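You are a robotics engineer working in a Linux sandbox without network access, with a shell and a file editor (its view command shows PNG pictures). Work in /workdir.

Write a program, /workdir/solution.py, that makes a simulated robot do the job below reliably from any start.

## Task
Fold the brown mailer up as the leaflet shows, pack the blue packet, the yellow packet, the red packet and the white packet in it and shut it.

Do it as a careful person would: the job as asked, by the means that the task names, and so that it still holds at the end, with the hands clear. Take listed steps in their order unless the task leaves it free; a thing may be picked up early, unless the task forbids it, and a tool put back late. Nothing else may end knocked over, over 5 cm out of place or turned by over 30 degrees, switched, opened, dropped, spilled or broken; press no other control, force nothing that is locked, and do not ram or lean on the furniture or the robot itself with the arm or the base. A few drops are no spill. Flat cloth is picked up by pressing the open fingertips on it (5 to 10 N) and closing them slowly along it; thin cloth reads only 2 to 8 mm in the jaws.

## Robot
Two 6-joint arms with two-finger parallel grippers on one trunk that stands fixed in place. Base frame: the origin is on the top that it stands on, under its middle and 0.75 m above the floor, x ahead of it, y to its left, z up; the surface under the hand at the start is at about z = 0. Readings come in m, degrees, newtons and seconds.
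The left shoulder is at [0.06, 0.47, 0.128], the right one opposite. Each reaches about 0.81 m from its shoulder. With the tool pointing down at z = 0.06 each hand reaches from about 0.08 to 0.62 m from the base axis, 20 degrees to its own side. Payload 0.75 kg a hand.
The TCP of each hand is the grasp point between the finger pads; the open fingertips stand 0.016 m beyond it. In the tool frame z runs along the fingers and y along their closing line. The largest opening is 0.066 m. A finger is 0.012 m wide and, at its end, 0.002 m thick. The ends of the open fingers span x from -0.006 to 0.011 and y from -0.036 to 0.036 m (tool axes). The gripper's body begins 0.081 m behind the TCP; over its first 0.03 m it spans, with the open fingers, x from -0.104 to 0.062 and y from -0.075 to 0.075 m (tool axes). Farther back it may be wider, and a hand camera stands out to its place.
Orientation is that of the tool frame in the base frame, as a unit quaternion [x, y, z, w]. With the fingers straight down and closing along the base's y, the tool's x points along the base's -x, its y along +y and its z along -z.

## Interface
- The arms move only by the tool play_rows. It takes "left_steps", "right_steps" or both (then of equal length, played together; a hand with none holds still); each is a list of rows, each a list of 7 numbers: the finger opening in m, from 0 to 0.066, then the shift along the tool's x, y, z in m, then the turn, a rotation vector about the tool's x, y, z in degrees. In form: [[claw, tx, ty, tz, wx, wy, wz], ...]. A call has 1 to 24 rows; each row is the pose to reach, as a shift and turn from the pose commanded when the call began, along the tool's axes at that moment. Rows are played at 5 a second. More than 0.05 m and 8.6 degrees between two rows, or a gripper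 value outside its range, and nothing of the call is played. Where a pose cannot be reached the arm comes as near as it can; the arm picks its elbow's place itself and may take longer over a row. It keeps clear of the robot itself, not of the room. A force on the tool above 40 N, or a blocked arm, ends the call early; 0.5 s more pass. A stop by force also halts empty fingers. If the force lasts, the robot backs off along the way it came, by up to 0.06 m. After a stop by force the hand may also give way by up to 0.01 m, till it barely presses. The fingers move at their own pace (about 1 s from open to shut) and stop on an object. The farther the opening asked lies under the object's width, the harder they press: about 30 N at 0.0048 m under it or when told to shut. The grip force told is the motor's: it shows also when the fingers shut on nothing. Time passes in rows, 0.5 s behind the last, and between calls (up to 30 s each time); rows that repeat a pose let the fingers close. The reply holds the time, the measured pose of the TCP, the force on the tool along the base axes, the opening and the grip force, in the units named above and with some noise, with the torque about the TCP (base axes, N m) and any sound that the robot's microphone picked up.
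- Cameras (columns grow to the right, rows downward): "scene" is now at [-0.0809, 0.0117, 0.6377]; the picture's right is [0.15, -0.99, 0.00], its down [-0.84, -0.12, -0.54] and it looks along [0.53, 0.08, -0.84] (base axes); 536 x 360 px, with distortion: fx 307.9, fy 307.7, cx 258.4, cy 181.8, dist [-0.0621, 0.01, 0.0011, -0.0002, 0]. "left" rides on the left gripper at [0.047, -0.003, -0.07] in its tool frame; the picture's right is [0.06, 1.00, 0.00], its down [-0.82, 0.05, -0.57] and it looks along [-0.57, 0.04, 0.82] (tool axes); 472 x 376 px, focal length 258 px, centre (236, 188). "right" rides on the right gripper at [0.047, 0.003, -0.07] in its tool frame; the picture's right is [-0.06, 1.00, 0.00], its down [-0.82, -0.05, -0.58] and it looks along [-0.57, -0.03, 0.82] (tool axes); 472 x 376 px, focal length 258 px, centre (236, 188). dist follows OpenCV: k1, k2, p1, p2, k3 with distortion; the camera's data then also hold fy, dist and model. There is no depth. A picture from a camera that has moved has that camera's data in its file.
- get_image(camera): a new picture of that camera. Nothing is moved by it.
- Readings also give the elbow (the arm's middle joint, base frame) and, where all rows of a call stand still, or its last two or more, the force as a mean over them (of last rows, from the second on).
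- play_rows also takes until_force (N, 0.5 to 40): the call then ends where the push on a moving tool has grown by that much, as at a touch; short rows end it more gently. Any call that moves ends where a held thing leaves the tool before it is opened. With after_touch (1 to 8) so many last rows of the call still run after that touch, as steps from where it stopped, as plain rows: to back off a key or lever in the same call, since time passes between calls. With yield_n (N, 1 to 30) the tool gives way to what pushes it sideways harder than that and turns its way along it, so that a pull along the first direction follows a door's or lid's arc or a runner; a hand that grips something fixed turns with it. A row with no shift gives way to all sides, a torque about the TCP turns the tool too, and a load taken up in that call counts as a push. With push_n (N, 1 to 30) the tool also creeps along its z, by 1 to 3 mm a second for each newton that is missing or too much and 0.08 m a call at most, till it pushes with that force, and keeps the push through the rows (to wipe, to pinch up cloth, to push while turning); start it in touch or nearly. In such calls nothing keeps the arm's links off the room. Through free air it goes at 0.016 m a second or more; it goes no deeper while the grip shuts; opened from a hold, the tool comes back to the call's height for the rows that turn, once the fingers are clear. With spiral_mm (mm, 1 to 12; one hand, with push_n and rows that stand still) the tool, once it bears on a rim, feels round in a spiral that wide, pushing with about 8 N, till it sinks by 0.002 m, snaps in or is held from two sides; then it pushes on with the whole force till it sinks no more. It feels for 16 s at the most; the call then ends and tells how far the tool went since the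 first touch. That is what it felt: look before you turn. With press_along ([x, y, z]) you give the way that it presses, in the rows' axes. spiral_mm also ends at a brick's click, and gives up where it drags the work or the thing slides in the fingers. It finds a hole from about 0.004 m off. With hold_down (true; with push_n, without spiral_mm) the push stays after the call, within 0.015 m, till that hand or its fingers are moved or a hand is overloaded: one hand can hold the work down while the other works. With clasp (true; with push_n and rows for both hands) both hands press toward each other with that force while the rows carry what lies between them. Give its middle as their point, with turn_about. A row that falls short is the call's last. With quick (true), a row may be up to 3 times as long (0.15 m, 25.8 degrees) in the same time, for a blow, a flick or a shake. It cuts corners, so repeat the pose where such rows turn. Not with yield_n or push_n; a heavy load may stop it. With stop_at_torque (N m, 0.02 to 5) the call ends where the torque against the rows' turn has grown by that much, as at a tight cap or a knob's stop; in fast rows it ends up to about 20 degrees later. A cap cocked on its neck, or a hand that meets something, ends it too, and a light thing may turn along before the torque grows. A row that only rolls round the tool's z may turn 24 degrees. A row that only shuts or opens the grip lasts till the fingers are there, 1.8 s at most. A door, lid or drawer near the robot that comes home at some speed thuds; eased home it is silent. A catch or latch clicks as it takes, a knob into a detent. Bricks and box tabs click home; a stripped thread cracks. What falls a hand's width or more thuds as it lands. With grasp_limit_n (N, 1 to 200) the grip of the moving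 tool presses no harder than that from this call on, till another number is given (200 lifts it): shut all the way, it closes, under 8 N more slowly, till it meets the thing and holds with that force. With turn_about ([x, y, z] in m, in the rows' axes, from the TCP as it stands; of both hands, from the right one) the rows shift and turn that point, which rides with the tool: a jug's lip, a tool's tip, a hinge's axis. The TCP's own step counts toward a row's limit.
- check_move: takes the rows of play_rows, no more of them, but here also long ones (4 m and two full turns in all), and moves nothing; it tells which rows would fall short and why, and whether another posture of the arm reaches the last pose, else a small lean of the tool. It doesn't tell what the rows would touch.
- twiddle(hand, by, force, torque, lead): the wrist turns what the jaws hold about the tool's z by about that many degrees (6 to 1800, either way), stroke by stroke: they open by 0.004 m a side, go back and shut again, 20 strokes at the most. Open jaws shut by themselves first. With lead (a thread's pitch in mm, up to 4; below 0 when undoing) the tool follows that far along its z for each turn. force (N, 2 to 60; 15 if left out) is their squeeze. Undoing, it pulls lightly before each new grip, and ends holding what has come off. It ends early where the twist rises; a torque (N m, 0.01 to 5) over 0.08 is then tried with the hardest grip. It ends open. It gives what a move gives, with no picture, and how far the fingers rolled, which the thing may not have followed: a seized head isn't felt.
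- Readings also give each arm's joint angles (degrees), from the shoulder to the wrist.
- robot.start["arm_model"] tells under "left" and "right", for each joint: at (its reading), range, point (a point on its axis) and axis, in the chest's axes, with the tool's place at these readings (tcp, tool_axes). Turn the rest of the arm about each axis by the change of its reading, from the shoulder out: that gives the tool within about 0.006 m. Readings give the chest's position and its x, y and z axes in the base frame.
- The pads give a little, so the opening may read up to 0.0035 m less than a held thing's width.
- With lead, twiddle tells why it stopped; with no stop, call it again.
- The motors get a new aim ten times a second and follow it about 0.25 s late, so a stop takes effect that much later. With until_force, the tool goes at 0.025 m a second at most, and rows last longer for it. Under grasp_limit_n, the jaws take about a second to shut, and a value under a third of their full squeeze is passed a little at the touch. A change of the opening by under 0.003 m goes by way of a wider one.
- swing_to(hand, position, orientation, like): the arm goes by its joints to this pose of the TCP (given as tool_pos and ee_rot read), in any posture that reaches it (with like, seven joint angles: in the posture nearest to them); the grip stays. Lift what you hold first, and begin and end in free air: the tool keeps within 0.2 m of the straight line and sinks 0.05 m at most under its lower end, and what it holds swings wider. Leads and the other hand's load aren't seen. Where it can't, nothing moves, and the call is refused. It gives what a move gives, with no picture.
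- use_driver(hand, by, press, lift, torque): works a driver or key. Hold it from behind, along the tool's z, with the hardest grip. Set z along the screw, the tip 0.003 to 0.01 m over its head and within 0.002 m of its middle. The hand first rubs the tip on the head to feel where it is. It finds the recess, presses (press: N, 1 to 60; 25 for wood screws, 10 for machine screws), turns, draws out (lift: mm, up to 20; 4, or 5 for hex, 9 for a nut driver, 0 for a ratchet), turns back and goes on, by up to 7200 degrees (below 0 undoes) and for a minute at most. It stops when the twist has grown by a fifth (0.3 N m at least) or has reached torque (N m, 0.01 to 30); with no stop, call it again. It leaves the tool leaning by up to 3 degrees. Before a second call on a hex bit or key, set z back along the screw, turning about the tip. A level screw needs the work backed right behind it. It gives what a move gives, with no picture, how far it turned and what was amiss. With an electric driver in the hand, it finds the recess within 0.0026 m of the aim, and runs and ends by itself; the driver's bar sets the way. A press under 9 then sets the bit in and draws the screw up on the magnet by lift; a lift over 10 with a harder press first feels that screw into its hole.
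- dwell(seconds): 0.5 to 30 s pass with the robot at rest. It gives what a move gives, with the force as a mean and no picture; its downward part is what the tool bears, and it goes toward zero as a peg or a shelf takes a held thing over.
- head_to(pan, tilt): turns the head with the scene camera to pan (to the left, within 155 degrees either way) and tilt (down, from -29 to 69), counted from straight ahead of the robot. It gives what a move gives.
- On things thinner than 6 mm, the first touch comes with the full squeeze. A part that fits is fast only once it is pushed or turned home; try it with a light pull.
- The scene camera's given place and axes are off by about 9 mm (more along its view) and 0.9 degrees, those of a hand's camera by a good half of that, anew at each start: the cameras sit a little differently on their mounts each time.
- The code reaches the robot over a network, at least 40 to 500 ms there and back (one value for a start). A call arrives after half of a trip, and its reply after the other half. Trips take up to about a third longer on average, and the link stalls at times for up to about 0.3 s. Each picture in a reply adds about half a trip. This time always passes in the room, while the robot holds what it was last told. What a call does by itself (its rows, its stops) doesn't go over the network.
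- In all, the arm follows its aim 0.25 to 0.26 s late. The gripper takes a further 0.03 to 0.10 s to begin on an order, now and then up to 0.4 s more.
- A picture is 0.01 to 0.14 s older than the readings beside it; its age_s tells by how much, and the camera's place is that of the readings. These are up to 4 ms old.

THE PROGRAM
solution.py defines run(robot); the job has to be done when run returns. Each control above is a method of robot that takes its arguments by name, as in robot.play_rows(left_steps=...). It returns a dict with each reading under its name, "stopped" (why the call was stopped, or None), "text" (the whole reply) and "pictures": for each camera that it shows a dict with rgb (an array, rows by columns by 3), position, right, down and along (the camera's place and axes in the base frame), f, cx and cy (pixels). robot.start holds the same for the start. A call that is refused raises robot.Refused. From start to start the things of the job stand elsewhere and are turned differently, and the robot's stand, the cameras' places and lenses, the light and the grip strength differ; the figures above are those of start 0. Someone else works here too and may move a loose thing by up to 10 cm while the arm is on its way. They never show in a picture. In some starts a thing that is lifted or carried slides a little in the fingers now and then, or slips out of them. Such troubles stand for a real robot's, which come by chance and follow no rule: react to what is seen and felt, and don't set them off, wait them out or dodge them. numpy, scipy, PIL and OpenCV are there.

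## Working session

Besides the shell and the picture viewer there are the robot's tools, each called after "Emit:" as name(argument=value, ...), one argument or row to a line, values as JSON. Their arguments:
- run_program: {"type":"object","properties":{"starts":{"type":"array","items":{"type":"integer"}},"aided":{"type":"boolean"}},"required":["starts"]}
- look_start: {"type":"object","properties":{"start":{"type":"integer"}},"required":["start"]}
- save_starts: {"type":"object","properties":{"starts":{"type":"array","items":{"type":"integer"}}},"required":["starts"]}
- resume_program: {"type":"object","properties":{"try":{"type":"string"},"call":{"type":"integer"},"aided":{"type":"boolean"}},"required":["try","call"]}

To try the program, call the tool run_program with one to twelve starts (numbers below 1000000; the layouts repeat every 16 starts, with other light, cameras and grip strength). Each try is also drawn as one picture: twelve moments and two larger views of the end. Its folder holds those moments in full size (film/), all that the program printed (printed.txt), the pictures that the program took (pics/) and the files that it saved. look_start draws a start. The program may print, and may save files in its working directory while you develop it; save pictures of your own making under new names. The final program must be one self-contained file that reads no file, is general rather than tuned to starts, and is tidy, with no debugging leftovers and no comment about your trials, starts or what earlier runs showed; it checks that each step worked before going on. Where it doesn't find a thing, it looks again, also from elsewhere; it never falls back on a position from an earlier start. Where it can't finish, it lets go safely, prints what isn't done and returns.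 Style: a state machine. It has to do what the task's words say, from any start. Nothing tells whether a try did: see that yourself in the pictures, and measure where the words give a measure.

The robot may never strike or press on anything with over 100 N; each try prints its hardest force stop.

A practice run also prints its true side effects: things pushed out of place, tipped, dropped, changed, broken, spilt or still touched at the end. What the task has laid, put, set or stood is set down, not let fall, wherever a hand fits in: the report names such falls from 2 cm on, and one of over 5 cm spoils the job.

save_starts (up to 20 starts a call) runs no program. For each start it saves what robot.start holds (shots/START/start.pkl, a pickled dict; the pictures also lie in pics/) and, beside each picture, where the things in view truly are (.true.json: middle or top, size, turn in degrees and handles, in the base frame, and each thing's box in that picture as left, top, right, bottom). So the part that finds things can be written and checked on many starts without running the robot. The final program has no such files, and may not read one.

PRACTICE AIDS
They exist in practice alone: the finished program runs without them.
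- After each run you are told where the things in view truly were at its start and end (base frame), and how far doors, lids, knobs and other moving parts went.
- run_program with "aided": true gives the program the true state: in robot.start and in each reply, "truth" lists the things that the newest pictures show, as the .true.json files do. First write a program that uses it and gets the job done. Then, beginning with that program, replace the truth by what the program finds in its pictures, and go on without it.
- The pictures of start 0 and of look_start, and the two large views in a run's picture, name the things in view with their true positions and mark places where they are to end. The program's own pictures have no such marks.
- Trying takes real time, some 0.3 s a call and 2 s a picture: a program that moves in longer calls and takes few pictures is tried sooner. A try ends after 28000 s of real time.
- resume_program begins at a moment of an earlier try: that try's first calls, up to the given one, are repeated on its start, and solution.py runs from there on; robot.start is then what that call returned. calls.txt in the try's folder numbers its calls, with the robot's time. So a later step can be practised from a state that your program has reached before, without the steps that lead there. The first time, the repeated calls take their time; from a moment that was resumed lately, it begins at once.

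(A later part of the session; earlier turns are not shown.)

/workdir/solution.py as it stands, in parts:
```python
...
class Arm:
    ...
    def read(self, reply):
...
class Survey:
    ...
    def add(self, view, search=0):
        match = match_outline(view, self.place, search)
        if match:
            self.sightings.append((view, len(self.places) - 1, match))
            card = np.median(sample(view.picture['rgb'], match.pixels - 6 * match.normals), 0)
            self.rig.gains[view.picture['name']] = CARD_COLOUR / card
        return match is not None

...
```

```bash
cd /workdir; cat src/m_job.py
```

```text
# ---------------------------------------------------------------- the job

SPREAD_PLACE = flat(125, 195, -70)   # where the flat blank fits between the arms and the leaflet
FRONT_PLACE = flat(250, 120, -81)    # where the right wrist can follow the front wall
WORK_AREA = (GROUND[..., 0] < 480) & (GROUND[..., 1] < 440) | (GROUND[..., 1] < 200)
PARKING = {'left': (440, 470, 0), 'right': (260, -50, 0)}
INSIDE = np.array([90, 60])
TRIES = 6


def footprint(places, margin):
    """The part of the table that the flat blank covers at any of these places, with a margin."""
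    right = np.vstack(RIGHT_OUTLINE)
    outline = np.pad(np.vstack([right, right[::-1] * [-1, 1]]), ((0, 0), (0, 1)))
    covered = np.zeros(GROUND.shape[:2], np.uint8)
    for place in places:
        cv2.fillPoly(covered, [np.int32([cell_of(point)[::-1] for point in at(place, outline)])], 1)
    return grown(covered > 0, margin)


def near(place, goal, distance, angle):
    change = inv(goal) @ place
    return np.linalg.norm(change[:3, 3]) < distance and abs(heading(change[:3, 0])) < angle


class Job:
    """The state machine. Each state does what is left of its step, checks it and returns the next state.
    A state that runs into trouble is entered again once the hands have let go."""

    def __init__(self, robot):
        self.robot, self.rig = robot, Rig(robot)
        self.survey = self.room = self.mailer = self.site = None
        self.packed = {}

    def run(self):
        state, failures = self.find_things, Counter()
        while state:
            try:
                state = state()
            except (Trouble, self.robot.Refused) as trouble:
                step = state.__name__.replace('_', ' ')
                print(f'{step}: {trouble}')
                failures[step] += 1
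                self.let_go()
                if failures[step] >= TRIES:
                    print(f'Not done: "{step}" and the steps after it. Packed: {", ".join(self.packed) or "nothing"}.')
                    return
        print('The mailer is folded, packed and shut.')

    def let_go(self):
        """Puts back a packet that is held, frees both hands and takes them away."""
        rig = self.rig
        for side in (1, -1) * 2:
            arm = hand_at(rig, side)
            with suppress(Trouble, self.robot.Refused):
                if arm.load is not None and arm.width > 34:
                    rig.move(arm, above(arm.goal, 90))
                    retire(rig, self.mailer.box, side)
                    put(rig, arm, arm.load[0])
                arm.load = None
                if not near(arm.goal, REST[arm.hand], 20, 20):
                    withdraw(rig, arm, 80, min(arm.width + 20, OPEN) if arm.width > 1.2 else None)
                    retire(rig, flat(*self.mailer.box[:2, 3], -90) if self.mailer else SPREAD_PLACE, side)

    def scene(self, pan=25):
        self.robot.head_to(pan=pan, tilt=60)
        return self.rig.look('scene')

    def locate_blank(self):
        for pan in (25, 50, 0):
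            view = self.scene(pan)
            place = find_blank(view)
            if place is not None:
                self.survey.new_place(place)
                if self.survey.add(view):
                    self.survey.solve()
                    self.robot.head_to(pan=25, tilt=60)
                    self.mailer = Mailer(self.rig, self.survey.place)
                    return self.mailer.box
        raise Trouble('the flat mailer is not to be seen')

    def locate_packets(self, colours):
        packets = {}
        for pan in (25, 55, -20):
            packets = {**find_packets(self.scene(pan)), **packets}
            if set(colours) <= set(packets):
                break
        self.robot.head_to(pan=25, tilt=60)
        for hand, x, y in (('left', 520, 330), ('left', 330, 520), ('left', 230, 250), ('right', 280, -90), ('right', 120, -90)):
            if not set(colours) <= set(packets):
                arm = self.rig.arms[hand]
                travel(self.rig, arm, raised(lookout(arm, flat(x, y, 0)), 110), OPEN)
                packets = {**find_packets(self.rig.look(hand)), **find_packets(self.rig.look('scene')), **packets}
                travel(self.rig, arm, REST[hand])
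        for colour in colours:
            require(colour in packets, f'the {colour} packet is not to be seen')
        return {colour: packets[colour] for colour in colours}

    def hand_for(self, place):
        left, right = (easiest(arm, self.room, place, ALL_HOLDS)[0] for arm in self.rig.arms.values())
        return self.rig.left if left <= max(right, 90) else self.rig.right

    def park(self, colour, place, taken):
        """Moves a packet to free mat outside the taken area, if possible where the left hand can easily take it up."""
        rig, room, arm = self.rig, self.room, self.hand_for(place)
        view = rig.look('scene')
        own = np.linalg.norm(GROUND - place[:3, 3], axis=2) < 55
        spots = GROUND[~grown(~bare_mat(view) & ~own, 52) & ~taken]
        spots = spots[np.argsort(np.linalg.norm(spots - PARKING[arm.hand], axis=1))]
        pick(rig, arm, room, colour, place, ALL_HOLDS)
        _, hold = arm.load
        next_holds = [level._replace(tilt=tilt) for level in LEVEL_HOLDS for tilt in ((0,) if arm is rig.left else (14, 28, 41))]
        for limit, spot, turn in itertools.product((45, np.inf), spots[:1500:15], (0, 35, -35, 70, -70)):
            goal = flat(*spot[:2], heading(spot - SHOULDER['left']) + turn)
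            goal = min(goal, goal @ rot(Z, 180), key=lambda goal: effort(arm, room, goal, hold))
            if effort(arm, room, goal, hold) < 120 and all(
                    easiest(rig.left, room, frame(x * X) @ goal, next_holds)[0] <= limit for x in (12, -12)):
                return put(rig, arm, goal)
        raise Trouble(f'there is no free place for the {colour} packet')

    def clear(self, area, taken):
        """Parks all packets that lie in the area, first those that the left hand can take."""
        for _ in range(3 * len(COLOURS)):
            packets = [entry for entry in self.locate_packets(COLOURS).items() if area[cell_of(entry[1][:3, 3])]]
            if not packets:
                return
            self.park(*max(packets, key=lambda entry: (self.hand_for(entry[1]) is self.rig.left, entry[1][1, 3])), taken)
        raise Trouble('the packets are still in the way')

    def bring(self, grip, goal):
        """Carries the mailer to the goal with this grip on it, and keeps hold of it."""
        mailer = self.mailer
        grip.settle(mailer.look())
        for _ in range(3):
            if not near(mailer.box, goal, 9, 3.5):
                mailer.box = blend(mailer.box, goal, 0.6)
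                grip.carry(goal)
                grip.settle(mailer.look())
                require(grip.arm.width > 0.9, 'the mailer slipped out of the fingers')
        require(near(mailer.box, goal, 18, 7), 'the mailer did not follow the hand')
        return grip

    def take_by_flap(self, goal):
        return self.bring(hold_flap(self.rig, self.mailer.box, self.mailer.hinge), goal)

    def take_by_side(self, side):
        return self.bring(hold_side(self.rig, self.mailer.box, side), self.site)

    def is_curled(self, side):
        return self.mailer.angles['top', side] + self.mailer.angles['inner', side] > 50

    def is_lifted(self, side):
        return self.mailer.angles['outer', side] >= (20 if self.is_curled(side) else 30)

    def curl_side(self, side):
        mailer, curled = self.mailer, self.is_curled(side)
        mailer.angles.update({('top', side): 45, ('inner', side): 55})
        curl_side(self.rig, mailer.box, side, curled)

    def lock_side(self, side):
        pinch_side(self.rig, self.mailer.box, side)
        seat_side(self.rig, self.mailer.box, side)
        require('click' in self.rig.heard, 'the tabs did not click into the floor')
        self.rig.heard = ''
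        self.mailer.lock(side)
        retire(self.rig, self.mailer.box, side)

    def fold_wing(self, side):
        rig, mailer, wing = self.rig, self.mailer, ('wing', side)
        mailer.recheck(wing)
        if mailer.angles[wing] < 78:
            wall = self.take_by_side(-side)
            fold_wing(rig, mailer.box, side, mailer.hinge)
            retire(rig, mailer.box, side)
            wall.release()
            mailer.look({wing: 90})
        require(mailer.angles[wing] >= 78, 'a wing of the lid does not stay folded')

    def note_packed(self, guesses=()):
        """Notes which packets lie in the mailer, and where."""
        box = self.mailer.look()
        for colour, place in find_packets(self.rig.look('scene'), [box @ guess for guess in guesses], PACKET[2]).items():
            if np.all(np.abs(at(inv(box), place[:3, 3])[:2]) < INSIDE):
                self.packed[colour] = inv(box) @ place

    def lid_is_shut(self):
        rig, mailer = self.rig, self.mailer
        mailer.inspect_lid(view_side(rig, mailer.box, -1, 200))
        travel(rig, rig.left, REST['left'])
        return mailer.angles['lid'] > 85

    # The states, in their order.

    def find_things(self):
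        rig = self.rig
        for arm in rig.arms.values():
            rig.swing(arm, REST[arm.hand])
        self.survey = Survey(rig)
        self.locate_blank()
        survey_arms(rig, self.survey)
        self.room = Room(self.scene(10))
        self.site = flat(np.clip(at(self.room.leaflet, LEAFLET * (-.3, -.5, 0))[0] - 182, 224, 235), 82, -90)
        return self.spread_blank

    def spread_blank(self):
        for _ in range(4):
            place = self.locate_blank()
            if near(place, SPREAD_PLACE, 20, 6):
                return self.clear_work_area
            sweep = [blend(place, SPREAD_PLACE, t) for t in np.linspace(0, 1, 30)]
            self.clear(footprint(sweep, 50), footprint(sweep, 62) | grown(WORK_AREA, 12) & (GROUND[..., 1] > 20))
            place = self.mailer.look()
            facing = near(place, SPREAD_PLACE, np.inf, 120)
            slots = SlotGrip(self.rig, place, 1 if facing else -1)
            slots.slide(blend(place, SPREAD_PLACE, 1 if facing else 0.5))
            slots.release()
            travel(self.rig, self.rig.left, REST['left'], level=90)
        raise Trouble('the blank does not follow the hand')

    def clear_work_area(self):
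        place = self.locate_blank()
        survey_arms(self.rig, self.survey)
        self.clear(WORK_AREA, footprint([place], 62) | grown(WORK_AREA, 12) & (GROUND[..., 1] > 20))
        return self.raise_back_wall

    def raise_back_wall(self):
        rig, mailer = self.rig, self.mailer
        mailer.recheck('back')
        start = mailer.angles['back']
        if start > 66:
            return self.raise_front_wall
        slots = SlotGrip(rig, mailer.box, 1)
        slots.slide(SPREAD_PLACE)
        box = mailer.look()
        slots.settle(box)
        if start < 25:
            get_under_ear(rig, slots, 1, 18)
        else:
            reach_ear(rig, box, 1, start)
        require(rig.left.width > 39.5, 'the blank slipped out of the fingers')
        slots.bear(3)
        grasp_ear(rig, box, 1, start)
        roll_wall(rig, box, 1, start, 62)
        roll_wall(rig, box, 1, 62, 45, load=0)
        slots.release()
        press(rig, rig.left, box @ tool(-1, (-35, -50, CARD), 110, 25, -70))
        roll_wall(rig, box, 1, 45, 125, down=8)
        rig.move(rig.left, WAIT, box @ tool(-1, (-10, -125, 60), 110, 15, -70), box @ tool(-1, (130, -220, 150), 110, 0, -90))
        roll_wall(rig, box, 1, 125, 146, down=8)
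        let_ear_go(rig, box, 1)
        retire(rig, box, -1)
        mailer.look({'back': 73})
        require(mailer.angles['back'] > 62, 'the back wall does not stay up')
        return self.raise_front_wall

    def raise_front_wall(self):
        rig, mailer = self.rig, self.mailer
        mailer.recheck('front')
        start = mailer.angles['front']
        flap = self.take_by_flap(FRONT_PLACE)
        if start < 25:
            get_under_ear(rig, flap, -1, 32)
        else:
            reach_ear(rig, flap.box, -1, start)
        flap.bear(4)
        grasp_ear(rig, flap.box, -1, start)
        flap.release()
        hold_floor(rig, mailer.look(), -1, 20, 22)
        box = mailer.look()
        rig.move(rig.right, Step(None, 14), WAIT)
        grasp_ear(rig, box, -1, start, reach=12)
        roll_wall(rig, box, -1, start, 60)
        roll_wall(rig, box, -1, 60, 146)
        let_ear_go(rig, box, -1)
        leave_floor(rig, box, -1)
        mailer.look({'front': 75})
        require(mailer.angles['front'] > 58, 'the front wall does not stay up')
        return self.fold_ears

    def fold_ears(self):
        rig, mailer = self.rig, self.mailer
        if not near(mailer.look(), self.site, 18, 7):
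            self.take_by_flap(self.site).release()
        for side in (1, -1):
            ears = {(wall + ' ear', side): (wall, end) for wall, end in (('front', -1), ('back', 1))
                    if mailer.angles[wall + ' ear', side] < 68}
            if ears:
                hold_floor(rig, mailer.look(), -side)
                box = mailer.look()
                for wall, end in ears.values():
                    fold_ear(rig, box, side, end, np.clip(mailer.angles[wall], 62, 74))
                mailer.inspect(view_side(rig, box, side, 110), {'back': 62, **dict.fromkeys(ears, 88)})
                retire(rig, box, side)
                leave_floor(rig, box, -side)
                require(all(mailer.angles[ear] >= 68 for ear in ears), 'an ear does not stay folded')
        return self.roll_right_wall

    def roll_right_wall(self):
        rig, mailer, outer = self.rig, self.mailer, ('outer', 1)
        if outer in mailer.fixed:
            return self.roll_left_wall
        mailer.recheck(outer, ('top', 1), ('inner', 1))
        if not self.is_lifted(1):
            flap = self.take_by_flap(self.site)
            get_under_side(rig, flap, 1)
            flap.bear(3)
            flap.release()
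            hold_floor(rig, mailer.look({outer: 8}), -1)
            raise_side(rig, mailer.look(), 1)
            leave_floor(rig, mailer.box, -1)
            mailer.look({outer: 45})
            require(self.is_lifted(1), 'the right wall was not lifted')
        box = mailer.box
        press_ears(rig, box)
        for wall, roll in ((86, 0), (88, 7), (90, 13), (93, 18)):
            rig.move(rig.left, *[ear_rods(box, 0, wall, roll / 3, 9, roll)] * 2)
            mailer.look({'back': 85, 'front': 85})
            if mailer.angles['back'] > 84.5:
                break
        require(mailer.angles['back'] > 82, 'the back wall did not come upright')
        self.curl_side(1)
        ease_front_ear(rig, box, wall, roll)
        self.lock_side(1)
        rig.move(rig.left, raised(rig.left.goal, 40))
        retire(rig, box, -1)
        return self.roll_left_wall

    def roll_left_wall(self):
        rig, mailer, outer = self.rig, self.mailer, ('outer', -1)
        if outer in mailer.fixed:
            return self.pack
        mailer.recheck(outer, ('top', -1), ('inner', -1))
        wall = self.take_by_side(1)
        if not self.is_lifted(-1):
            square_ears(rig, mailer.box)
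            get_under_side(rig, wall, -1)
            wall.bear(6)
            raise_side(rig, mailer.look({outer: 8}), -1)
            mailer.look({outer: 45})
            require(self.is_lifted(-1), 'the left wall was not lifted')
        self.curl_side(-1)
        self.lock_side(-1)
        wall.release()
        return self.pack

    def pack(self):
        rig, moved = self.rig, Counter()
        self.note_packed()
        while len(self.packed) < len(COLOURS):
            colour = min((colour for colour in COLOURS if colour not in self.packed), key=lambda colour: moved[colour] > 1)
            place = self.locate_packets([colour])[colour]
            hold = LEVEL_HOLDS[int(place[:3, 0] @ (place[:3, 3] - SHOULDER['left']) < 0)]
            if effort(rig.left, self.room, place, hold) > 60:
                moved[colour] += 1
                require(moved[colour] < 5, f'the {colour} packet cannot be brought within easy reach')
                self.park(colour, place, grown(WORK_AREA, 12))
                continue
            pick(rig, rig.left, self.room, colour, place, LEVEL_HOLDS)
            u, back, height = free_seat(list(self.packed.values()))
            stow(rig, self.mailer.box, u, back, height)
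            self.note_packed([flat(u, 34 if back else -20, 0)])
            require(colour in self.packed, f'the {colour} packet is not in the mailer')
        return self.fold_left_wing

    def fold_left_wing(self):
        self.fold_wing(-1)
        return self.fold_tuck_flap

    def fold_tuck_flap(self):
        rig, mailer = self.rig, self.mailer
        mailer.recheck('flap')
        if mailer.angles['flap'] < 34:
            wall = self.take_by_side(1)
            crease_flap(rig, mailer.box, mailer.hinge, mailer.angles['flap'])
            retire(rig, mailer.box, -1)
            wall.release()
            seat_side(rig, mailer.look({'flap': 57}), 1)
            retire(rig, mailer.box, 1)
        require(mailer.angles['flap'] >= 34, 'the tuck flap does not stay folded')
        return self.fold_right_wing

    def fold_right_wing(self):
        self.fold_wing(1)
        return self.shut_lid

    def shut_lid(self):
        rig, mailer = self.rig, self.mailer
        if mailer.angles['lid'] > 10 and self.lid_is_shut():
            return None
        tucked = mailer.angles['lid'] > 66
        back_up(rig, mailer.look(), mailer.angles['back'])
        box = mailer.look()
        wall, lid, flap = (mailer.angles[name] for name in ('back', 'lid', 'flap'))
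        mailer.angles.update(back=90, lid=90, flap=88)
        if tucked:
            travel(rig, rig.left, box @ tool(-1, (0, -50, 160), 180, 20, 180), 44)
        else:
            tuck_flap(rig, box, wall, lid, flap)
        press_lid(rig, box)
        rig.move(rig.right, frame(box[:3, :3] @ (100, 12, 50)) @ rig.right.goal)
        retire(rig, box, 1)
        require(self.lid_is_shut(), 'the lid does not stay shut')
        return None


def run(robot):
    Job(robot).run()
```

```bash
cd /workdir; cat > unused.py <<'E'
import ast,re,sys,collections
src=open('solution.py').read(); t=ast.parse(src)
words=collections.Counter(re.findall(r'[A-Za-z_]\w*',src))
names=set()
for n in ast.walk(t):
    if isinstance(n,(ast.FunctionDef,ast.ClassDef)): names.add(n.name)
    if isinstance(n,(ast.Import,ast.ImportFrom)):
        for a in n.names: names.add((a.asname or a.name))
    if isinstance(n,ast.Name) and isinstance(n.ctx,ast.Store): names.add(n.id)
    if isinstance(n,ast.Attribute) and isinstance(n.ctx,ast.Store): names.add(n.attr)
print('once:',sorted(n for n in names if words[n]==1))
for f in ast.walk(t):
    if isinstance(f,ast.FunctionDef):
        st={n.id for n in ast.walk(f) if isinstance(n,ast.Name) and isinstance(n.ctx,ast.Store)}|{a.arg for a in f.args.args}
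        ld={n.id for n in ast.walk(f) if isinstance(n,ast.Name) and isinstance(n.ctx,ast.Load)}
        u=st-ld-{'_','self'}
        if u: print(f.name,u)
E
python3 unused.py; grep -n -i -E "truth|debug|open\(|print\(|pickle|imwrite|start [0-9]|trial|TODO" solution.py; awk 'length>135' solution.py | wc -l
```

```text
once: []
match_fingers {'pixels'}
1514:def footprint(places, margin):
1545:                print(f'{step}: {trouble}')
1549:                    print(f'Not done: "{step}" and the steps after it. Packed: {", ".join(self.packed) or "nothing"}.')
1551:        print('The mailer is folded, packed and shut.')
1714:            self.clear(footprint(sweep, 50), footprint(sweep, 62) | grown(WORK_AREA, 12) & (GROUND[..., 1] > 20))
1726:        self.clear(WORK_AREA, footprint([place], 62) | grown(WORK_AREA, 12) & (GROUND[..., 1] > 20))
5
```

Emit:
run_program(
  starts=[200,201,202,203,204,205,206,207,208,209,210,211],
)

```text
start 200: the program ran to its end; ended at 1525 s after 563 calls; force stops 0; side effects: none; picture: runs/094_start200/film.png
truly, at the start (base frame, m): brown mailer middle [0.185, 0.199, 0.002], turned 97.0 degrees; blue packet middle [0.505, 0.399, 0.008], turned -85.0 degrees; brown mailer inside top [0.181, 0.198, 0.003], turned 97.0 degrees; yellow packet middle [0.167, -0.12, 0.008], turned 136.0 degrees; red packet middle [0.362, 0.032, 0.008], turned 59.0 degrees; white packet middle [0.31, -0.111, 0.008], turned 47.0 degrees; brown mailer left front ear middle [0.298, 0.077, 0.002], turned to -0.0 degrees (shut 90.0, open 0.0); brown mailer left inner wall middle [0.211, -0.009, 0.002], turned to 0.0 degrees (shut 90.0, open 0.0); brown mailer left wall top middle [0.207, 0.025, 0.002], turned to 0.0 degrees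 (shut 90.0, open 0.0); brown mailer left outer wall middle [0.203, 0.06, 0.002], turned to 0.0 degrees (shut 90.0, open 0.0); brown mailer left back ear middle [0.106, 0.053, 0.002], turned to 0.0 degrees (shut 90.0, open 0.0); leaflet middle [0.518, -0.096, 0.133], turned -88.0 degrees; brown mailer front wall middle [0.282, 0.211, 0.002], turned to 0.0 degrees (shut 90.0, open 0.0); wide steel spring middle [0.2, -0.235, 0.01], turned -70.0 degrees; brown mailer back wall middle [0.088, 0.186, 0.002], turned to -0.0 degrees (shut 90.0, open 0.0); brown mailer right front ear middle [0.264, 0.345, 0.002], turned to -0.0 degrees (shut 90.0, open 0.0)
truly, at the end (base frame, m): white neck cover middle [0.275, -0.26, 0.007], turned -78.0 degrees; wide steel spring middle [0.2, -0.235, 0.01], turned -70.0 degrees; black grip pad middle [0.195, -0.305, 0.004], turned -105.0 degrees; large grey hook middle [0.301, -0.376, 0.005], turned -10.0 degrees; brown mailer right wall top middle [0.236, -0.022, 0.064], turned to 93.9 degrees (shut 90.0, open 0.0); white hanger lever middle [0.094, -0.216, 0.004], turned -85.0 degrees; blue hanger jaw middle [0.074, -0.293, 0.012], turned -96.0 degrees; brown mailer left wall top middle [0.246, 0.188, 0.065], turned to 89.7 degrees (shut 90.0, open 0.0); brown mailer right outer wall middle [0.236, -0.025, 0.033], turned to 89.6 degrees (shut 90.0, open 0.0); brown mailer right inner wall middle [0.237, -0.018, 0.033], turned to 85.5 degrees (shut 90.0, open 0.0); brown mailer right lid wing middle [0.236, -0.013, 0.039], turned to 90.9 degrees (shut 90.0, open 0.0); teal dryer arm middle [0.475, 0.548, 0.008], turned -173.0 degrees; brown mailer right front ear middle [0.197, -0.02, 0.034], turned to 89.6 degrees (shut 90.0, open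 0.0); brown mailer left outer wall middle [0.246, 0.192, 0.033], turned to 89.6 degrees (shut 90.0, open 0.0); brown mailer left inner wall middle [0.246, 0.185, 0.034], turned to 89.6 degrees (shut 90.0, open 0.0); brown mailer left lid wing middle [0.245, 0.18, 0.039], turned to 89.4 degrees (shut 90.0, open 0.0)
truly, parts that move: brown mailer left front ear turns from 90 (shut) to 0 (open) degrees: -0 at the start, -20.8 to 169.6 on the way, 89.5 at the end; brown mailer left inner wall turns from 90 (shut) to 0 (open) degrees: 0 at the start, 0 to 110.5 on the way, 89.6 at the end; brown mailer left wall top turns from 90 (shut) to 0 (open) degrees: 0 at the start, -0.1 to 96.6 on the way, 89.7 at the end; brown mailer left outer wall turns from 90 (shut) to 0 (open) degrees: 0 at the start, 0 to 90.2 on the way, 89.6 at the end; brown mailer left back ear turns from 90 (shut) to 0 (open) degrees: 0 at the start, -1.1 to 168.1 on the way, 89.6 at the end; brown mailer front wall turns from 90 (shut) to 0 (open) degrees: 0 at the start, 0 to 144.7 on the way, 85.3 at the end; brown mailer back wall turns from 90 (shut) to 0 (open) degrees: -0 at the start, -0.6 to 140.6 on the way, 91.2 at the end; brown mailer right front ear turns from 90 (shut) to 0 (open) degrees: -0 at the start, -36.6 to 169.7 on the way, 89.6 at the end
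The mailer is folded, packed and shut.

start 201: the program ran to its end; ended at 1299 s after 524 calls; force stops 0; side effects: none; picture: runs/094_start201/film.png
truly, at the start (base frame, m): brown mailer middle [0.066, 0.284, 0.002], turned -93.0 degrees; blue packet middle [0.497, 0.398, 0.008], turned 20.0 degrees; brown mailer inside top [0.07, 0.284, 0.003], turned -93.0 degrees; yellow packet middle [0.121, -0.051, 0.008], turned 117.0 degrees; red packet middle [0.456, 0.298, 0.008], turned -72.0 degrees; white packet middle [0.365, 0.043, 0.008], turned -46.0 degrees; leaflet middle [0.494, -0.56, 0.133], turned -90.0 degrees; large grey hook middle [0.301, -0.376, 0.005], turned -10.0 degrees; white neck cover middle [0.275, -0.26, 0.007], turned -78.0 degrees; black grip pad middle [0.195, -0.305, 0.004], turned -105.0 degrees; brown mailer left lid wing middle [0.269, 0.393, 0.002], turned to 0.0 degrees (shut 90.0, open 0.0); teal dryer arm middle [0.475, 0.548, 0.008], turned -173.0 degrees; brown mailer tuck flap middle [0.352, 0.267, 0.002], turned to -0.0 degrees (shut 90.0, open 0.0); wide steel spring middle [0.2, -0.235, 0.01], turned -70.0 degrees; brown mailer lid middle [0.26, 0.273, 0.002], turned to -0.0 degrees (shut 90.0, open 0.0); brown mailer left back ear middle [0.17, 0.413, 0.002], turned to 0.0 degrees (shut 90.0, open 0.0)
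truly, at the end (base frame, m): white neck cover middle [0.275, -0.26, 0.007], turned -78.0 degrees; wide steel spring middle [0.2, -0.235, 0.01], turned -70.0 degrees; black grip pad middle [0.195, -0.305, 0.004], turned -105.0 degrees; large grey hook middle [0.301, -0.376, 0.005], turned -10.0 degrees; brown mailer right wall top middle [0.231, -0.027, 0.065], turned to 88.7 degrees (shut 90.0, open 0.0); white hanger lever middle [0.094, -0.216, 0.004], turned -85.0 degrees; blue hanger jaw middle [0.074, -0.293, 0.012], turned -96.0 degrees; brown mailer right outer wall middle [0.231, -0.031, 0.033], turned to 89.6 degrees (shut 90.0, open 0.0); brown mailer left wall top middle [0.238, 0.183, 0.064], turned to 92.1 degrees (shut 90.0, open 0.0); brown mailer right inner wall middle [0.231, -0.023, 0.034], turned to 90.7 degrees (shut 90.0, open 0.0); brown mailer right lid wing middle [0.231, -0.018, 0.039], turned to 92.2 degrees (shut 90.0, open 0.0); teal dryer arm middle [0.475, 0.548, 0.008], turned -173.0 degrees; brown mailer left outer wall middle [0.238, 0.186, 0.033], turned to 89.6 degrees (shut 90.0, open 0.0); brown mailer left inner wall middle [0.238, 0.179, 0.033], turned to 87.3 degrees (shut 90.0, open 0.0); brown mailer left lid wing middle [0.237, 0.174, 0.039], turned to 91.3 degrees (shut 90.0, open 0.0); leaflet middle [0.534, -0.107, 0.133], turned -86.0 degrees
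truly, parts that move: brown mailer left lid wing turns from 90 (shut) to 0 (open) degrees: 0 at the start, 0 to 172 on the way, 91.3 at the end; brown mailer tuck flap turns from 90 (shut) to 0 (open) degrees: -0 at the start, -1.5 to 117.7 on the way, 88.7 at the end; brown mailer lid turns from 90 (shut) to 0 (open) degrees: -0 at the start, -2.5 to 90.8 on the way, 90.8 at the end; brown mailer left back ear turns from 90 (shut) to 0 (open) degrees: 0 at the start, -1.1 to 171.8 on the way, 89.6 at the end; brown mailer back wall turns from 90 (shut) to 0 (open) degrees: -0 at the start, -0.6 to 140.2 on the way, 91.2 at the end; brown mailer right lid wing turns from 90 (shut) to 0 (open) degrees: 0 at the start, 0 to 172 on the way, 92.2 at the end; brown mailer right back ear turns from 90 (shut) to 0 (open) degrees: 0 at the start, -33.4 to 163.9 on the way, 89.6 at the end; brown mailer right outer wall turns from 90 (shut) to 0 (open) degrees: 0 at the start, 0 to 90.4 on the way, 89.6 at the end
The mailer is folded, packed and shut.

start 202: the program ran to its end; ended at 1379 s after 553 calls; force stops 0; side effects: none; picture: runs/094_start202/film.png
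truly, at the start (base frame, m): brown mailer middle [0.07, 0.288, 0.002], turned -78.0 degrees; blue packet middle [0.463, 0.284, 0.008], turned 138.0 degrees; brown mailer inside top [0.074, 0.289, 0.003], turned -78.0 degrees; yellow packet middle [0.101, -0.052, 0.008], turned -168.0 degrees; red packet middle [0.348, -0.103, 0.008], turned 82.0 degrees; white packet middle [0.489, 0.156, 0.008], turned 58.0 degrees; leaflet middle [0.494, -0.56, 0.133], turned -90.0 degrees; large grey hook middle [0.301, -0.376, 0.005], turned -10.0 degrees; white neck cover middle [0.275, -0.26, 0.007], turned -78.0 degrees; black grip pad middle [0.195, -0.305, 0.004], turned -105.0 degrees; brown mailer left lid wing middle [0.236, 0.447, 0.002], turned to 0.0 degrees (shut 90.0, open 0.0); white hanger frame middle [0.157, -0.56, 0.01], turned -90.0 degrees; brown mailer tuck flap middle [0.351, 0.348, 0.002], turned to -0.0 degrees (shut 90.0, open 0.0); teal dryer arm middle [0.475, 0.548, 0.008], turned -173.0 degrees; brown mailer lid middle [0.26, 0.329, 0.002], turned to 0.0 degrees (shut 90.0, open 0.0); wide steel spring middle [0.2, -0.235, 0.01], turned -70.0 degrees
truly, at the end (base frame, m): white neck cover middle [0.275, -0.26, 0.007], turned -78.0 degrees; wide steel spring middle [0.2, -0.235, 0.01], turned -70.0 degrees; black grip pad middle [0.195, -0.305, 0.004], turned -105.0 degrees; large grey hook middle [0.301, -0.376, 0.005], turned -10.0 degrees; white hanger lever middle [0.094, -0.216, 0.004], turned -85.0 degrees; brown mailer right wall top middle [0.223, -0.019, 0.064], turned to 93.7 degrees (shut 90.0, open 0.0); blue hanger jaw middle [0.074, -0.293, 0.012], turned -96.0 degrees; brown mailer left wall top middle [0.229, 0.192, 0.064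], turned to 91.6 degrees (shut 90.0, open 0.0); brown mailer right outer wall middle [0.223, -0.022, 0.033], turned to 89.6 degrees (shut 90.0, open 0.0); brown mailer right inner wall middle [0.223, -0.015, 0.033], turned to 85.6 degrees (shut 90.0, open 0.0); teal dryer arm middle [0.475, 0.548, 0.008], turned -173.0 degrees; brown mailer left outer wall middle [0.229, 0.195, 0.033], turned to 89.6 degrees (shut 90.0, open 0.0); brown mailer left inner wall middle [0.229, 0.188, 0.033], turned to 87.8 degrees (shut 90.0, open 0.0); brown mailer left lid wing middle [0.228, 0.184, 0.039], turned to 89.9 degrees (shut 90.0, open 0.0); leaflet middle [0.538, -0.119, 0.133], turned -90.0 degrees; brown mailer lid middle [0.226, 0.086, 0.062], turned to 90.8 degrees (shut 90.0, open 0.0)
truly, parts that move: brown mailer left lid wing turns from 90 (shut) to 0 (open) degrees: 0 at the start, 0 to 172 on the way, 89.9 at the end; brown mailer tuck flap turns from 90 (shut) to 0 (open) degrees: -0 at the start, -3.2 to 116.5 on the way, 88.7 at the end; brown mailer lid turns from 90 (shut) to 0 (open) degrees: 0 at the start, -1.7 to 90.8 on the way, 90.8 at the end; brown mailer left back ear turns from 90 (shut) to 0 (open) degrees: 0 at the start, 0 to 169.4 on the way, 89.6 at the end; brown mailer back wall turns from 90 (shut) to 0 (open) degrees: -0 at the start, -0.6 to 140.7 on the way, 91.2 at the end; brown mailer right lid wing turns from 90 (shut) to 0 (open) degrees: 0 at the start, 0 to 172 on the way, 89.7 at the end; brown mailer right back ear turns from 90 (shut) to 0 (open) degrees: 0 at the start, -32.7 to 165.4 on the way, 89.6 at the end; brown mailer right wall top turns from 90 (shut) to 0 (open) degrees: 0 at the start, 0 to 98.7 on the way, 93.7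 at the end
The mailer is folded, packed and shut.

start 203: the program ran to its end; ended at 1441 s after 569 calls; force stops 0; side effects: none; picture: runs/094_start203/film.png
truly, at the start (base frame, m): brown mailer middle [0.165, 0.229, 0.002], turned -85.0 degrees; blue packet middle [0.563, 0.28, 0.008], turned 70.0 degrees; brown mailer inside top [0.169, 0.229, 0.003], turned -85.0 degrees; yellow packet middle [0.333, -0.043, 0.008], turned -66.0 degrees; red packet middle [0.482, 0.286, 0.011], turned -107.0 degrees; white packet middle [0.323, 0.052, 0.008], turned 69.0 degrees; brown mailer right back ear middle [0.272, 0.102, 0.002], turned to 0.0 degrees (shut 90.0, open 0.0); brown mailer right inner wall middle [0.182, 0.02, 0.002], turned to 0.0 degrees (shut 90.0, open 0.0); brown mailer right wall top middle [0.179, 0.054, 0.002], turned to 0.0 degrees (shut 90.0, open 0.0); brown mailer right outer wall middle [0.176, 0.089, 0.002], turned to 0.0 degrees (shut 90.0, open 0.0); brown mailer right lid wing middle [0.37, 0.124, 0.002], turned to 0.0 degrees (shut 90.0, open 0.0); brown mailer back wall middle [0.263, 0.236, 0.002], turned to -0.0 degrees (shut 90.0, open 0.0); brown mailer right front ear middle [0.079, 0.086, 0.002], turned to -0.0 degrees (shut 90.0, open 0.0); leaflet middle [0.527, -0.111, 0.133], turned -92.0 degrees; brown mailer lid middle [0.359, 0.244, 0.002], turned to -0.0 degrees (shut 90.0, open 0.0); brown mailer left lid wing middle [0.351, 0.364, 0.002], turned to 0.0 degrees (shut 90.0, open 0.0)
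truly, at the end (base frame, m): white neck cover middle [0.275, -0.26, 0.007], turned -78.0 degrees; wide steel spring middle [0.2, -0.235, 0.01], turned -70.0 degrees; black grip pad middle [0.195, -0.305, 0.004], turned -105.0 degrees; large grey hook middle [0.301, -0.376, 0.005], turned -10.0 degrees; white hanger lever middle [0.094, -0.216, 0.004], turned -85.0 degrees; brown mailer right wall top middle [0.222, -0.023, 0.064], turned to 92.6 degrees (shut 90.0, open 0.0); blue hanger jaw middle [0.074, -0.293, 0.012], turned -96.0 degrees; brown mailer right outer wall middle [0.222, -0.026, 0.033], turned to 89.6 degrees (shut 90.0, open 0.0); brown mailer left wall top middle [0.237, 0.187, 0.065], turned to 89.9 degrees (shut 90.0, open 0.0); brown mailer right inner wall middle [0.223, -0.019, 0.033], turned to 86.7 degrees (shut 90.0, open 0.0); brown mailer right lid wing middle [0.222, -0.015, 0.039], turned to 90.2 degrees (shut 90.0, open 0.0); teal dryer arm middle [0.475, 0.548, 0.008], turned -173.0 degrees; brown mailer left outer wall middle [0.237, 0.19, 0.033], turned to 89.6 degrees (shut 90.0, open 0.0); brown mailer left inner wall middle [0.236, 0.183, 0.034], turned to 89.4 degrees (shut 90.0, open 0.0); brown mailer left lid wing middle [0.235, 0.179, 0.039], turned to 90.3 degrees (shut 90.0, open 0.0); leaflet middle [0.527, -0.111, 0.133], turned -92.0 degrees
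truly, parts that move: brown mailer right back ear turns from 90 (shut) to 0 (open) degrees: 0 at the start, -33.2 to 166.5 on the way, 89.6 at the end; brown mailer right inner wall turns from 90 (shut) to 0 (open) degrees: 0 at the start, 0 to 110.4 on the way, 86.7 at the end; brown mailer right wall top turns from 90 (shut) to 0 (open) degrees: 0 at the start, 0 to 98 on the way, 92.6 at the end; brown mailer right outer wall turns from 90 (shut) to 0 (open) degrees: 0 at the start, 0 to 90.4 on the way, 89.6 at the end; brown mailer right lid wing turns from 90 (shut) to 0 (open) degrees: 0 at the start, 0 to 172 on the way, 90.2 at the end; brown mailer back wall turns from 90 (shut) to 0 (open) degrees: -0 at the start, -0.5 to 140.4 on the way, 91.2 at the end; brown mailer right front ear turns from 90 (shut) to 0 (open) degrees: -0 at the start, -36.6 to 169.8 on the way, 89.5 at the end; brown mailer lid turns from 90 (shut) to 0 (open) degrees: -0 at the start, -2.6 to 90.8 on the way, 90.8 at the end
clear work area: the yellow packet was not gripped
The mailer is folded, packed and shut.

start 204: the program ran to its end; ended at 1325 s after 540 calls; force stops 0; side effects: none; picture: runs/094_start204/film.png
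truly, at the start (base frame, m): brown mailer middle [0.095, 0.289, 0.002], turned -89.0 degrees; blue packet middle [0.264, -0.009, 0.008], turned 107.0 degrees; brown mailer inside top [0.099, 0.289, 0.003], turned -89.0 degrees; yellow packet middle [0.076, -0.089, 0.008], turned 78.0 degrees; red packet middle [0.592, 0.239, 0.008], turned 103.0 degrees; white packet middle [0.323, 0.087, 0.008], turned 14.0 degrees; brown mailer left lid wing middle [0.288, 0.415, 0.002], turned to 0.0 degrees (shut 90.0, open 0.0); brown mailer right lid wing middle [0.294, 0.174, 0.002], turned to 0.0 degrees (shut 90.0, open 0.0); brown mailer right back ear middle [0.195, 0.157, 0.002], turned to 0.0 degrees (shut 90.0, open 0.0); teal dryer arm middle [0.475, 0.548, 0.008], turned -173.0 degrees; brown mailer left back ear middle [0.188, 0.427, 0.002], turned to 0.0 degrees (shut 90.0, open 0.0); brown mailer right inner wall middle [0.1, 0.08, 0.002], turned to 0.0 degrees (shut 90.0, open 0.0); leaflet middle [0.533, -0.094, 0.133], turned -87.0 degrees; brown mailer tuck flap middle [0.382, 0.297, 0.002], turned to -0.0 degrees (shut 90.0, open 0.0); brown mailer lid middle [0.29, 0.294, 0.002], turned to -0.0 degrees (shut 90.0, open 0.0); brown mailer right wall top middle [0.1, 0.115, 0.002], turned to 0.0 degrees (shut 90.0, open 0.0)
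truly, at the end (base frame, m): white neck cover middle [0.275, -0.26, 0.007], turned -78.0 degrees; wide steel spring middle [0.2, -0.235, 0.01], turned -70.0 degrees; black grip pad middle [0.195, -0.305, 0.004], turned -105.0 degrees; large grey hook middle [0.301, -0.376, 0.005], turned -10.0 degrees; brown mailer right wall top middle [0.237, -0.021, 0.064], turned to 94.2 degrees (shut 90.0, open 0.0); white hanger lever middle [0.094, -0.216, 0.004], turned -85.0 degrees; brown mailer right outer wall middle [0.237, -0.024, 0.033], turned to 89.6 degrees (shut 90.0, open 0.0); brown mailer left wall top middle [0.244, 0.189, 0.064], turned to 92.2 degrees (shut 90.0, open 0.0); blue hanger jaw middle [0.074, -0.293, 0.012], turned -96.0 degrees; teal dryer arm middle [0.475, 0.548, 0.008], turned -173.0 degrees; brown mailer right inner wall middle [0.238, -0.017, 0.033], turned to 85.2 degrees (shut 90.0, open 0.0); brown mailer left outer wall middle [0.244, 0.193, 0.033], turned to 89.6 degrees (shut 90.0, open 0.0); brown mailer left inner wall middle [0.244, 0.186, 0.033], turned to 87.2 degrees (shut 90.0, open 0.0); brown mailer left lid wing middle [0.243, 0.181, 0.039], turned to 89.6 degrees (shut 90.0, open 0.0); leaflet middle [0.533, -0.094, 0.133], turned -87.0 degrees; grey end stop middle [0.02, -0.39, 0.007], turned -100.0 degrees
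truly, parts that move: brown mailer left lid wing turns from 90 (shut) to 0 (open) degrees: 0 at the start, 0 to 172 on the way, 89.6 at the end; brown mailer right lid wing turns from 90 (shut) to 0 (open) degrees: 0 at the start, 0 to 172 on the way, 89.9 at the end; brown mailer right back ear turns from 90 (shut) to 0 (open) degrees: 0 at the start, -33.7 to 166.7 on the way, 89.6 at the end; brown mailer left back ear turns from 90 (shut) to 0 (open) degrees: 0 at the start, -1.2 to 171.4 on the way, 89.6 at the end; brown mailer right inner wall turns from 90 (shut) to 0 (open) degrees: 0 at the start, 0 to 109.8 on the way, 85.2 at the end; brown mailer tuck flap turns from 90 (shut) to 0 (open) degrees: -0 at the start, -1.4 to 118.2 on the way, 88.7 at the end; brown mailer lid turns from 90 (shut) to 0 (open) degrees: -0 at the start, -3.2 to 90.8 on the way, 90.8 at the end; brown mailer right wall top turns from 90 (shut) to 0 (open) degrees: 0 at the start, 0 to 98.7 on the way, 94.2 at the end
The mailer is folded, packed and shut.

start 205: the program ran to its end; ended at 1416 s after 541 calls; force stops 0; side effects: none; picture: runs/094_start205/film.png
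truly, at the start (base frame, m): brown mailer middle [0.215, 0.248, 0.002], turned -67.0 degrees; blue packet middle [0.568, 0.38, 0.008], turned -21.0 degrees; brown mailer inside top [0.219, 0.25, 0.003], turned -67.0 degrees; yellow packet middle [0.104, -0.054, 0.008], turned -47.0 degrees; red packet middle [0.304, -0.067, 0.008], turned 98.0 degrees; white packet middle [0.545, 0.187, 0.008], turned 44.0 degrees; brown mailer right inner wall middle [0.298, 0.056, 0.002], turned to 0.0 degrees (shut 90.0, open 0.0); brown mailer right wall top middle [0.284, 0.088, 0.002], turned to 0.0 degrees (shut 90.0, open 0.0); brown mailer right outer wall middle [0.27, 0.12, 0.002], turned to 0.0 degrees (shut 90.0, open 0.0); brown mailer right front ear middle [0.18, 0.086, 0.002], turned to -0.0 degrees (shut 90.0, open 0.0); brown mailer right back ear middle [0.357, 0.163, 0.002], turned to 0.0 degrees (shut 90.0, open 0.0); leaflet middle [0.522, -0.085, 0.133], turned -90.0 degrees; wide steel spring middle [0.2, -0.235, 0.01], turned -70.0 degrees; white neck cover middle [0.275, -0.26, 0.007], turned -78.0 degrees; brown mailer right lid wing middle [0.443, 0.215, 0.002], turned to 0.0 degrees (shut 90.0, open 0.0); brown mailer front wall middle [0.125, 0.209, 0.002], turned to 0.0 degrees (shut 90.0, open 0.0)
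truly, at the end (base frame, m): white neck cover middle [0.275, -0.26, 0.007], turned -78.0 degrees; wide steel spring middle [0.2, -0.235, 0.01], turned -70.0 degrees; black grip pad middle [0.195, -0.305, 0.004], turned -105.0 degrees; large grey hook middle [0.301, -0.376, 0.005], turned -10.0 degrees; white hanger lever middle [0.094, -0.216, 0.004], turned -85.0 degrees; brown mailer right wall top middle [0.229, -0.017, 0.064], turned to 94.1 degrees (shut 90.0, open 0.0); brown mailer left wall top middle [0.239, 0.193, 0.065], turned to 91.0 degrees (shut 90.0, open 0.0); blue hanger jaw middle [0.074, -0.293, 0.012], turned -96.0 degrees; brown mailer right outer wall middle [0.229, -0.021, 0.033], turned to 89.6 degrees (shut 90.0, open 0.0); teal dryer arm middle [0.475, 0.548, 0.008], turned -173.0 degrees; brown mailer right inner wall middle [0.229, -0.014, 0.033], turned to 85.2 degrees (shut 90.0, open 0.0); brown mailer right lid wing middle [0.229, -0.009, 0.039], turned to 91.1 degrees (shut 90.0, open 0.0); brown mailer left outer wall middle [0.24, 0.196, 0.033], turned to 89.6 degrees (shut 90.0, open 0.0); brown mailer right front ear middle [0.19, -0.015, 0.034], turned to 89.6 degrees (shut 90.0, open 0.0); brown mailer left inner wall middle [0.239, 0.189, 0.033], turned to 88.4 degrees (shut 90.0, open 0.0); brown mailer left lid wing middle [0.239, 0.184, 0.039], turned to 90.7 degrees (shut 90.0, open 0.0)
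truly, parts that move: brown mailer right inner wall turns from 90 (shut) to 0 (open) degrees: 0 at the start, 0 to 108.2 on the way, 85.2 at the end; brown mailer right wall top turns from 90 (shut) to 0 (open) degrees: 0 at the start, 0 to 98.2 on the way, 94.1 at the end; brown mailer right outer wall turns from 90 (shut) to 0 (open) degrees: 0 at the start, 0 to 90.4 on the way, 89.6 at the end; brown mailer right front ear turns from 90 (shut) to 0 (open) degrees: -0 at the start, -36.1 to 171.7 on the way, 89.6 at the end; brown mailer right back ear turns from 90 (shut) to 0 (open) degrees: 0 at the start, -34.1 to 167.3 on the way, 89.6 at the end; brown mailer right lid wing turns from 90 (shut) to 0 (open) degrees: 0 at the start, 0 to 172 on the way, 91.1 at the end; brown mailer front wall turns from 90 (shut) to 0 (open) degrees: 0 at the start, 0 to 143.9 on the way, 85.4 at the end; brown mailer left back ear turns from 90 (shut) to 0 (open) degrees: 0 at the start, -1.1 to 168.5 on the way, 89.6 at the end
The mailer is folded, packed and shut.

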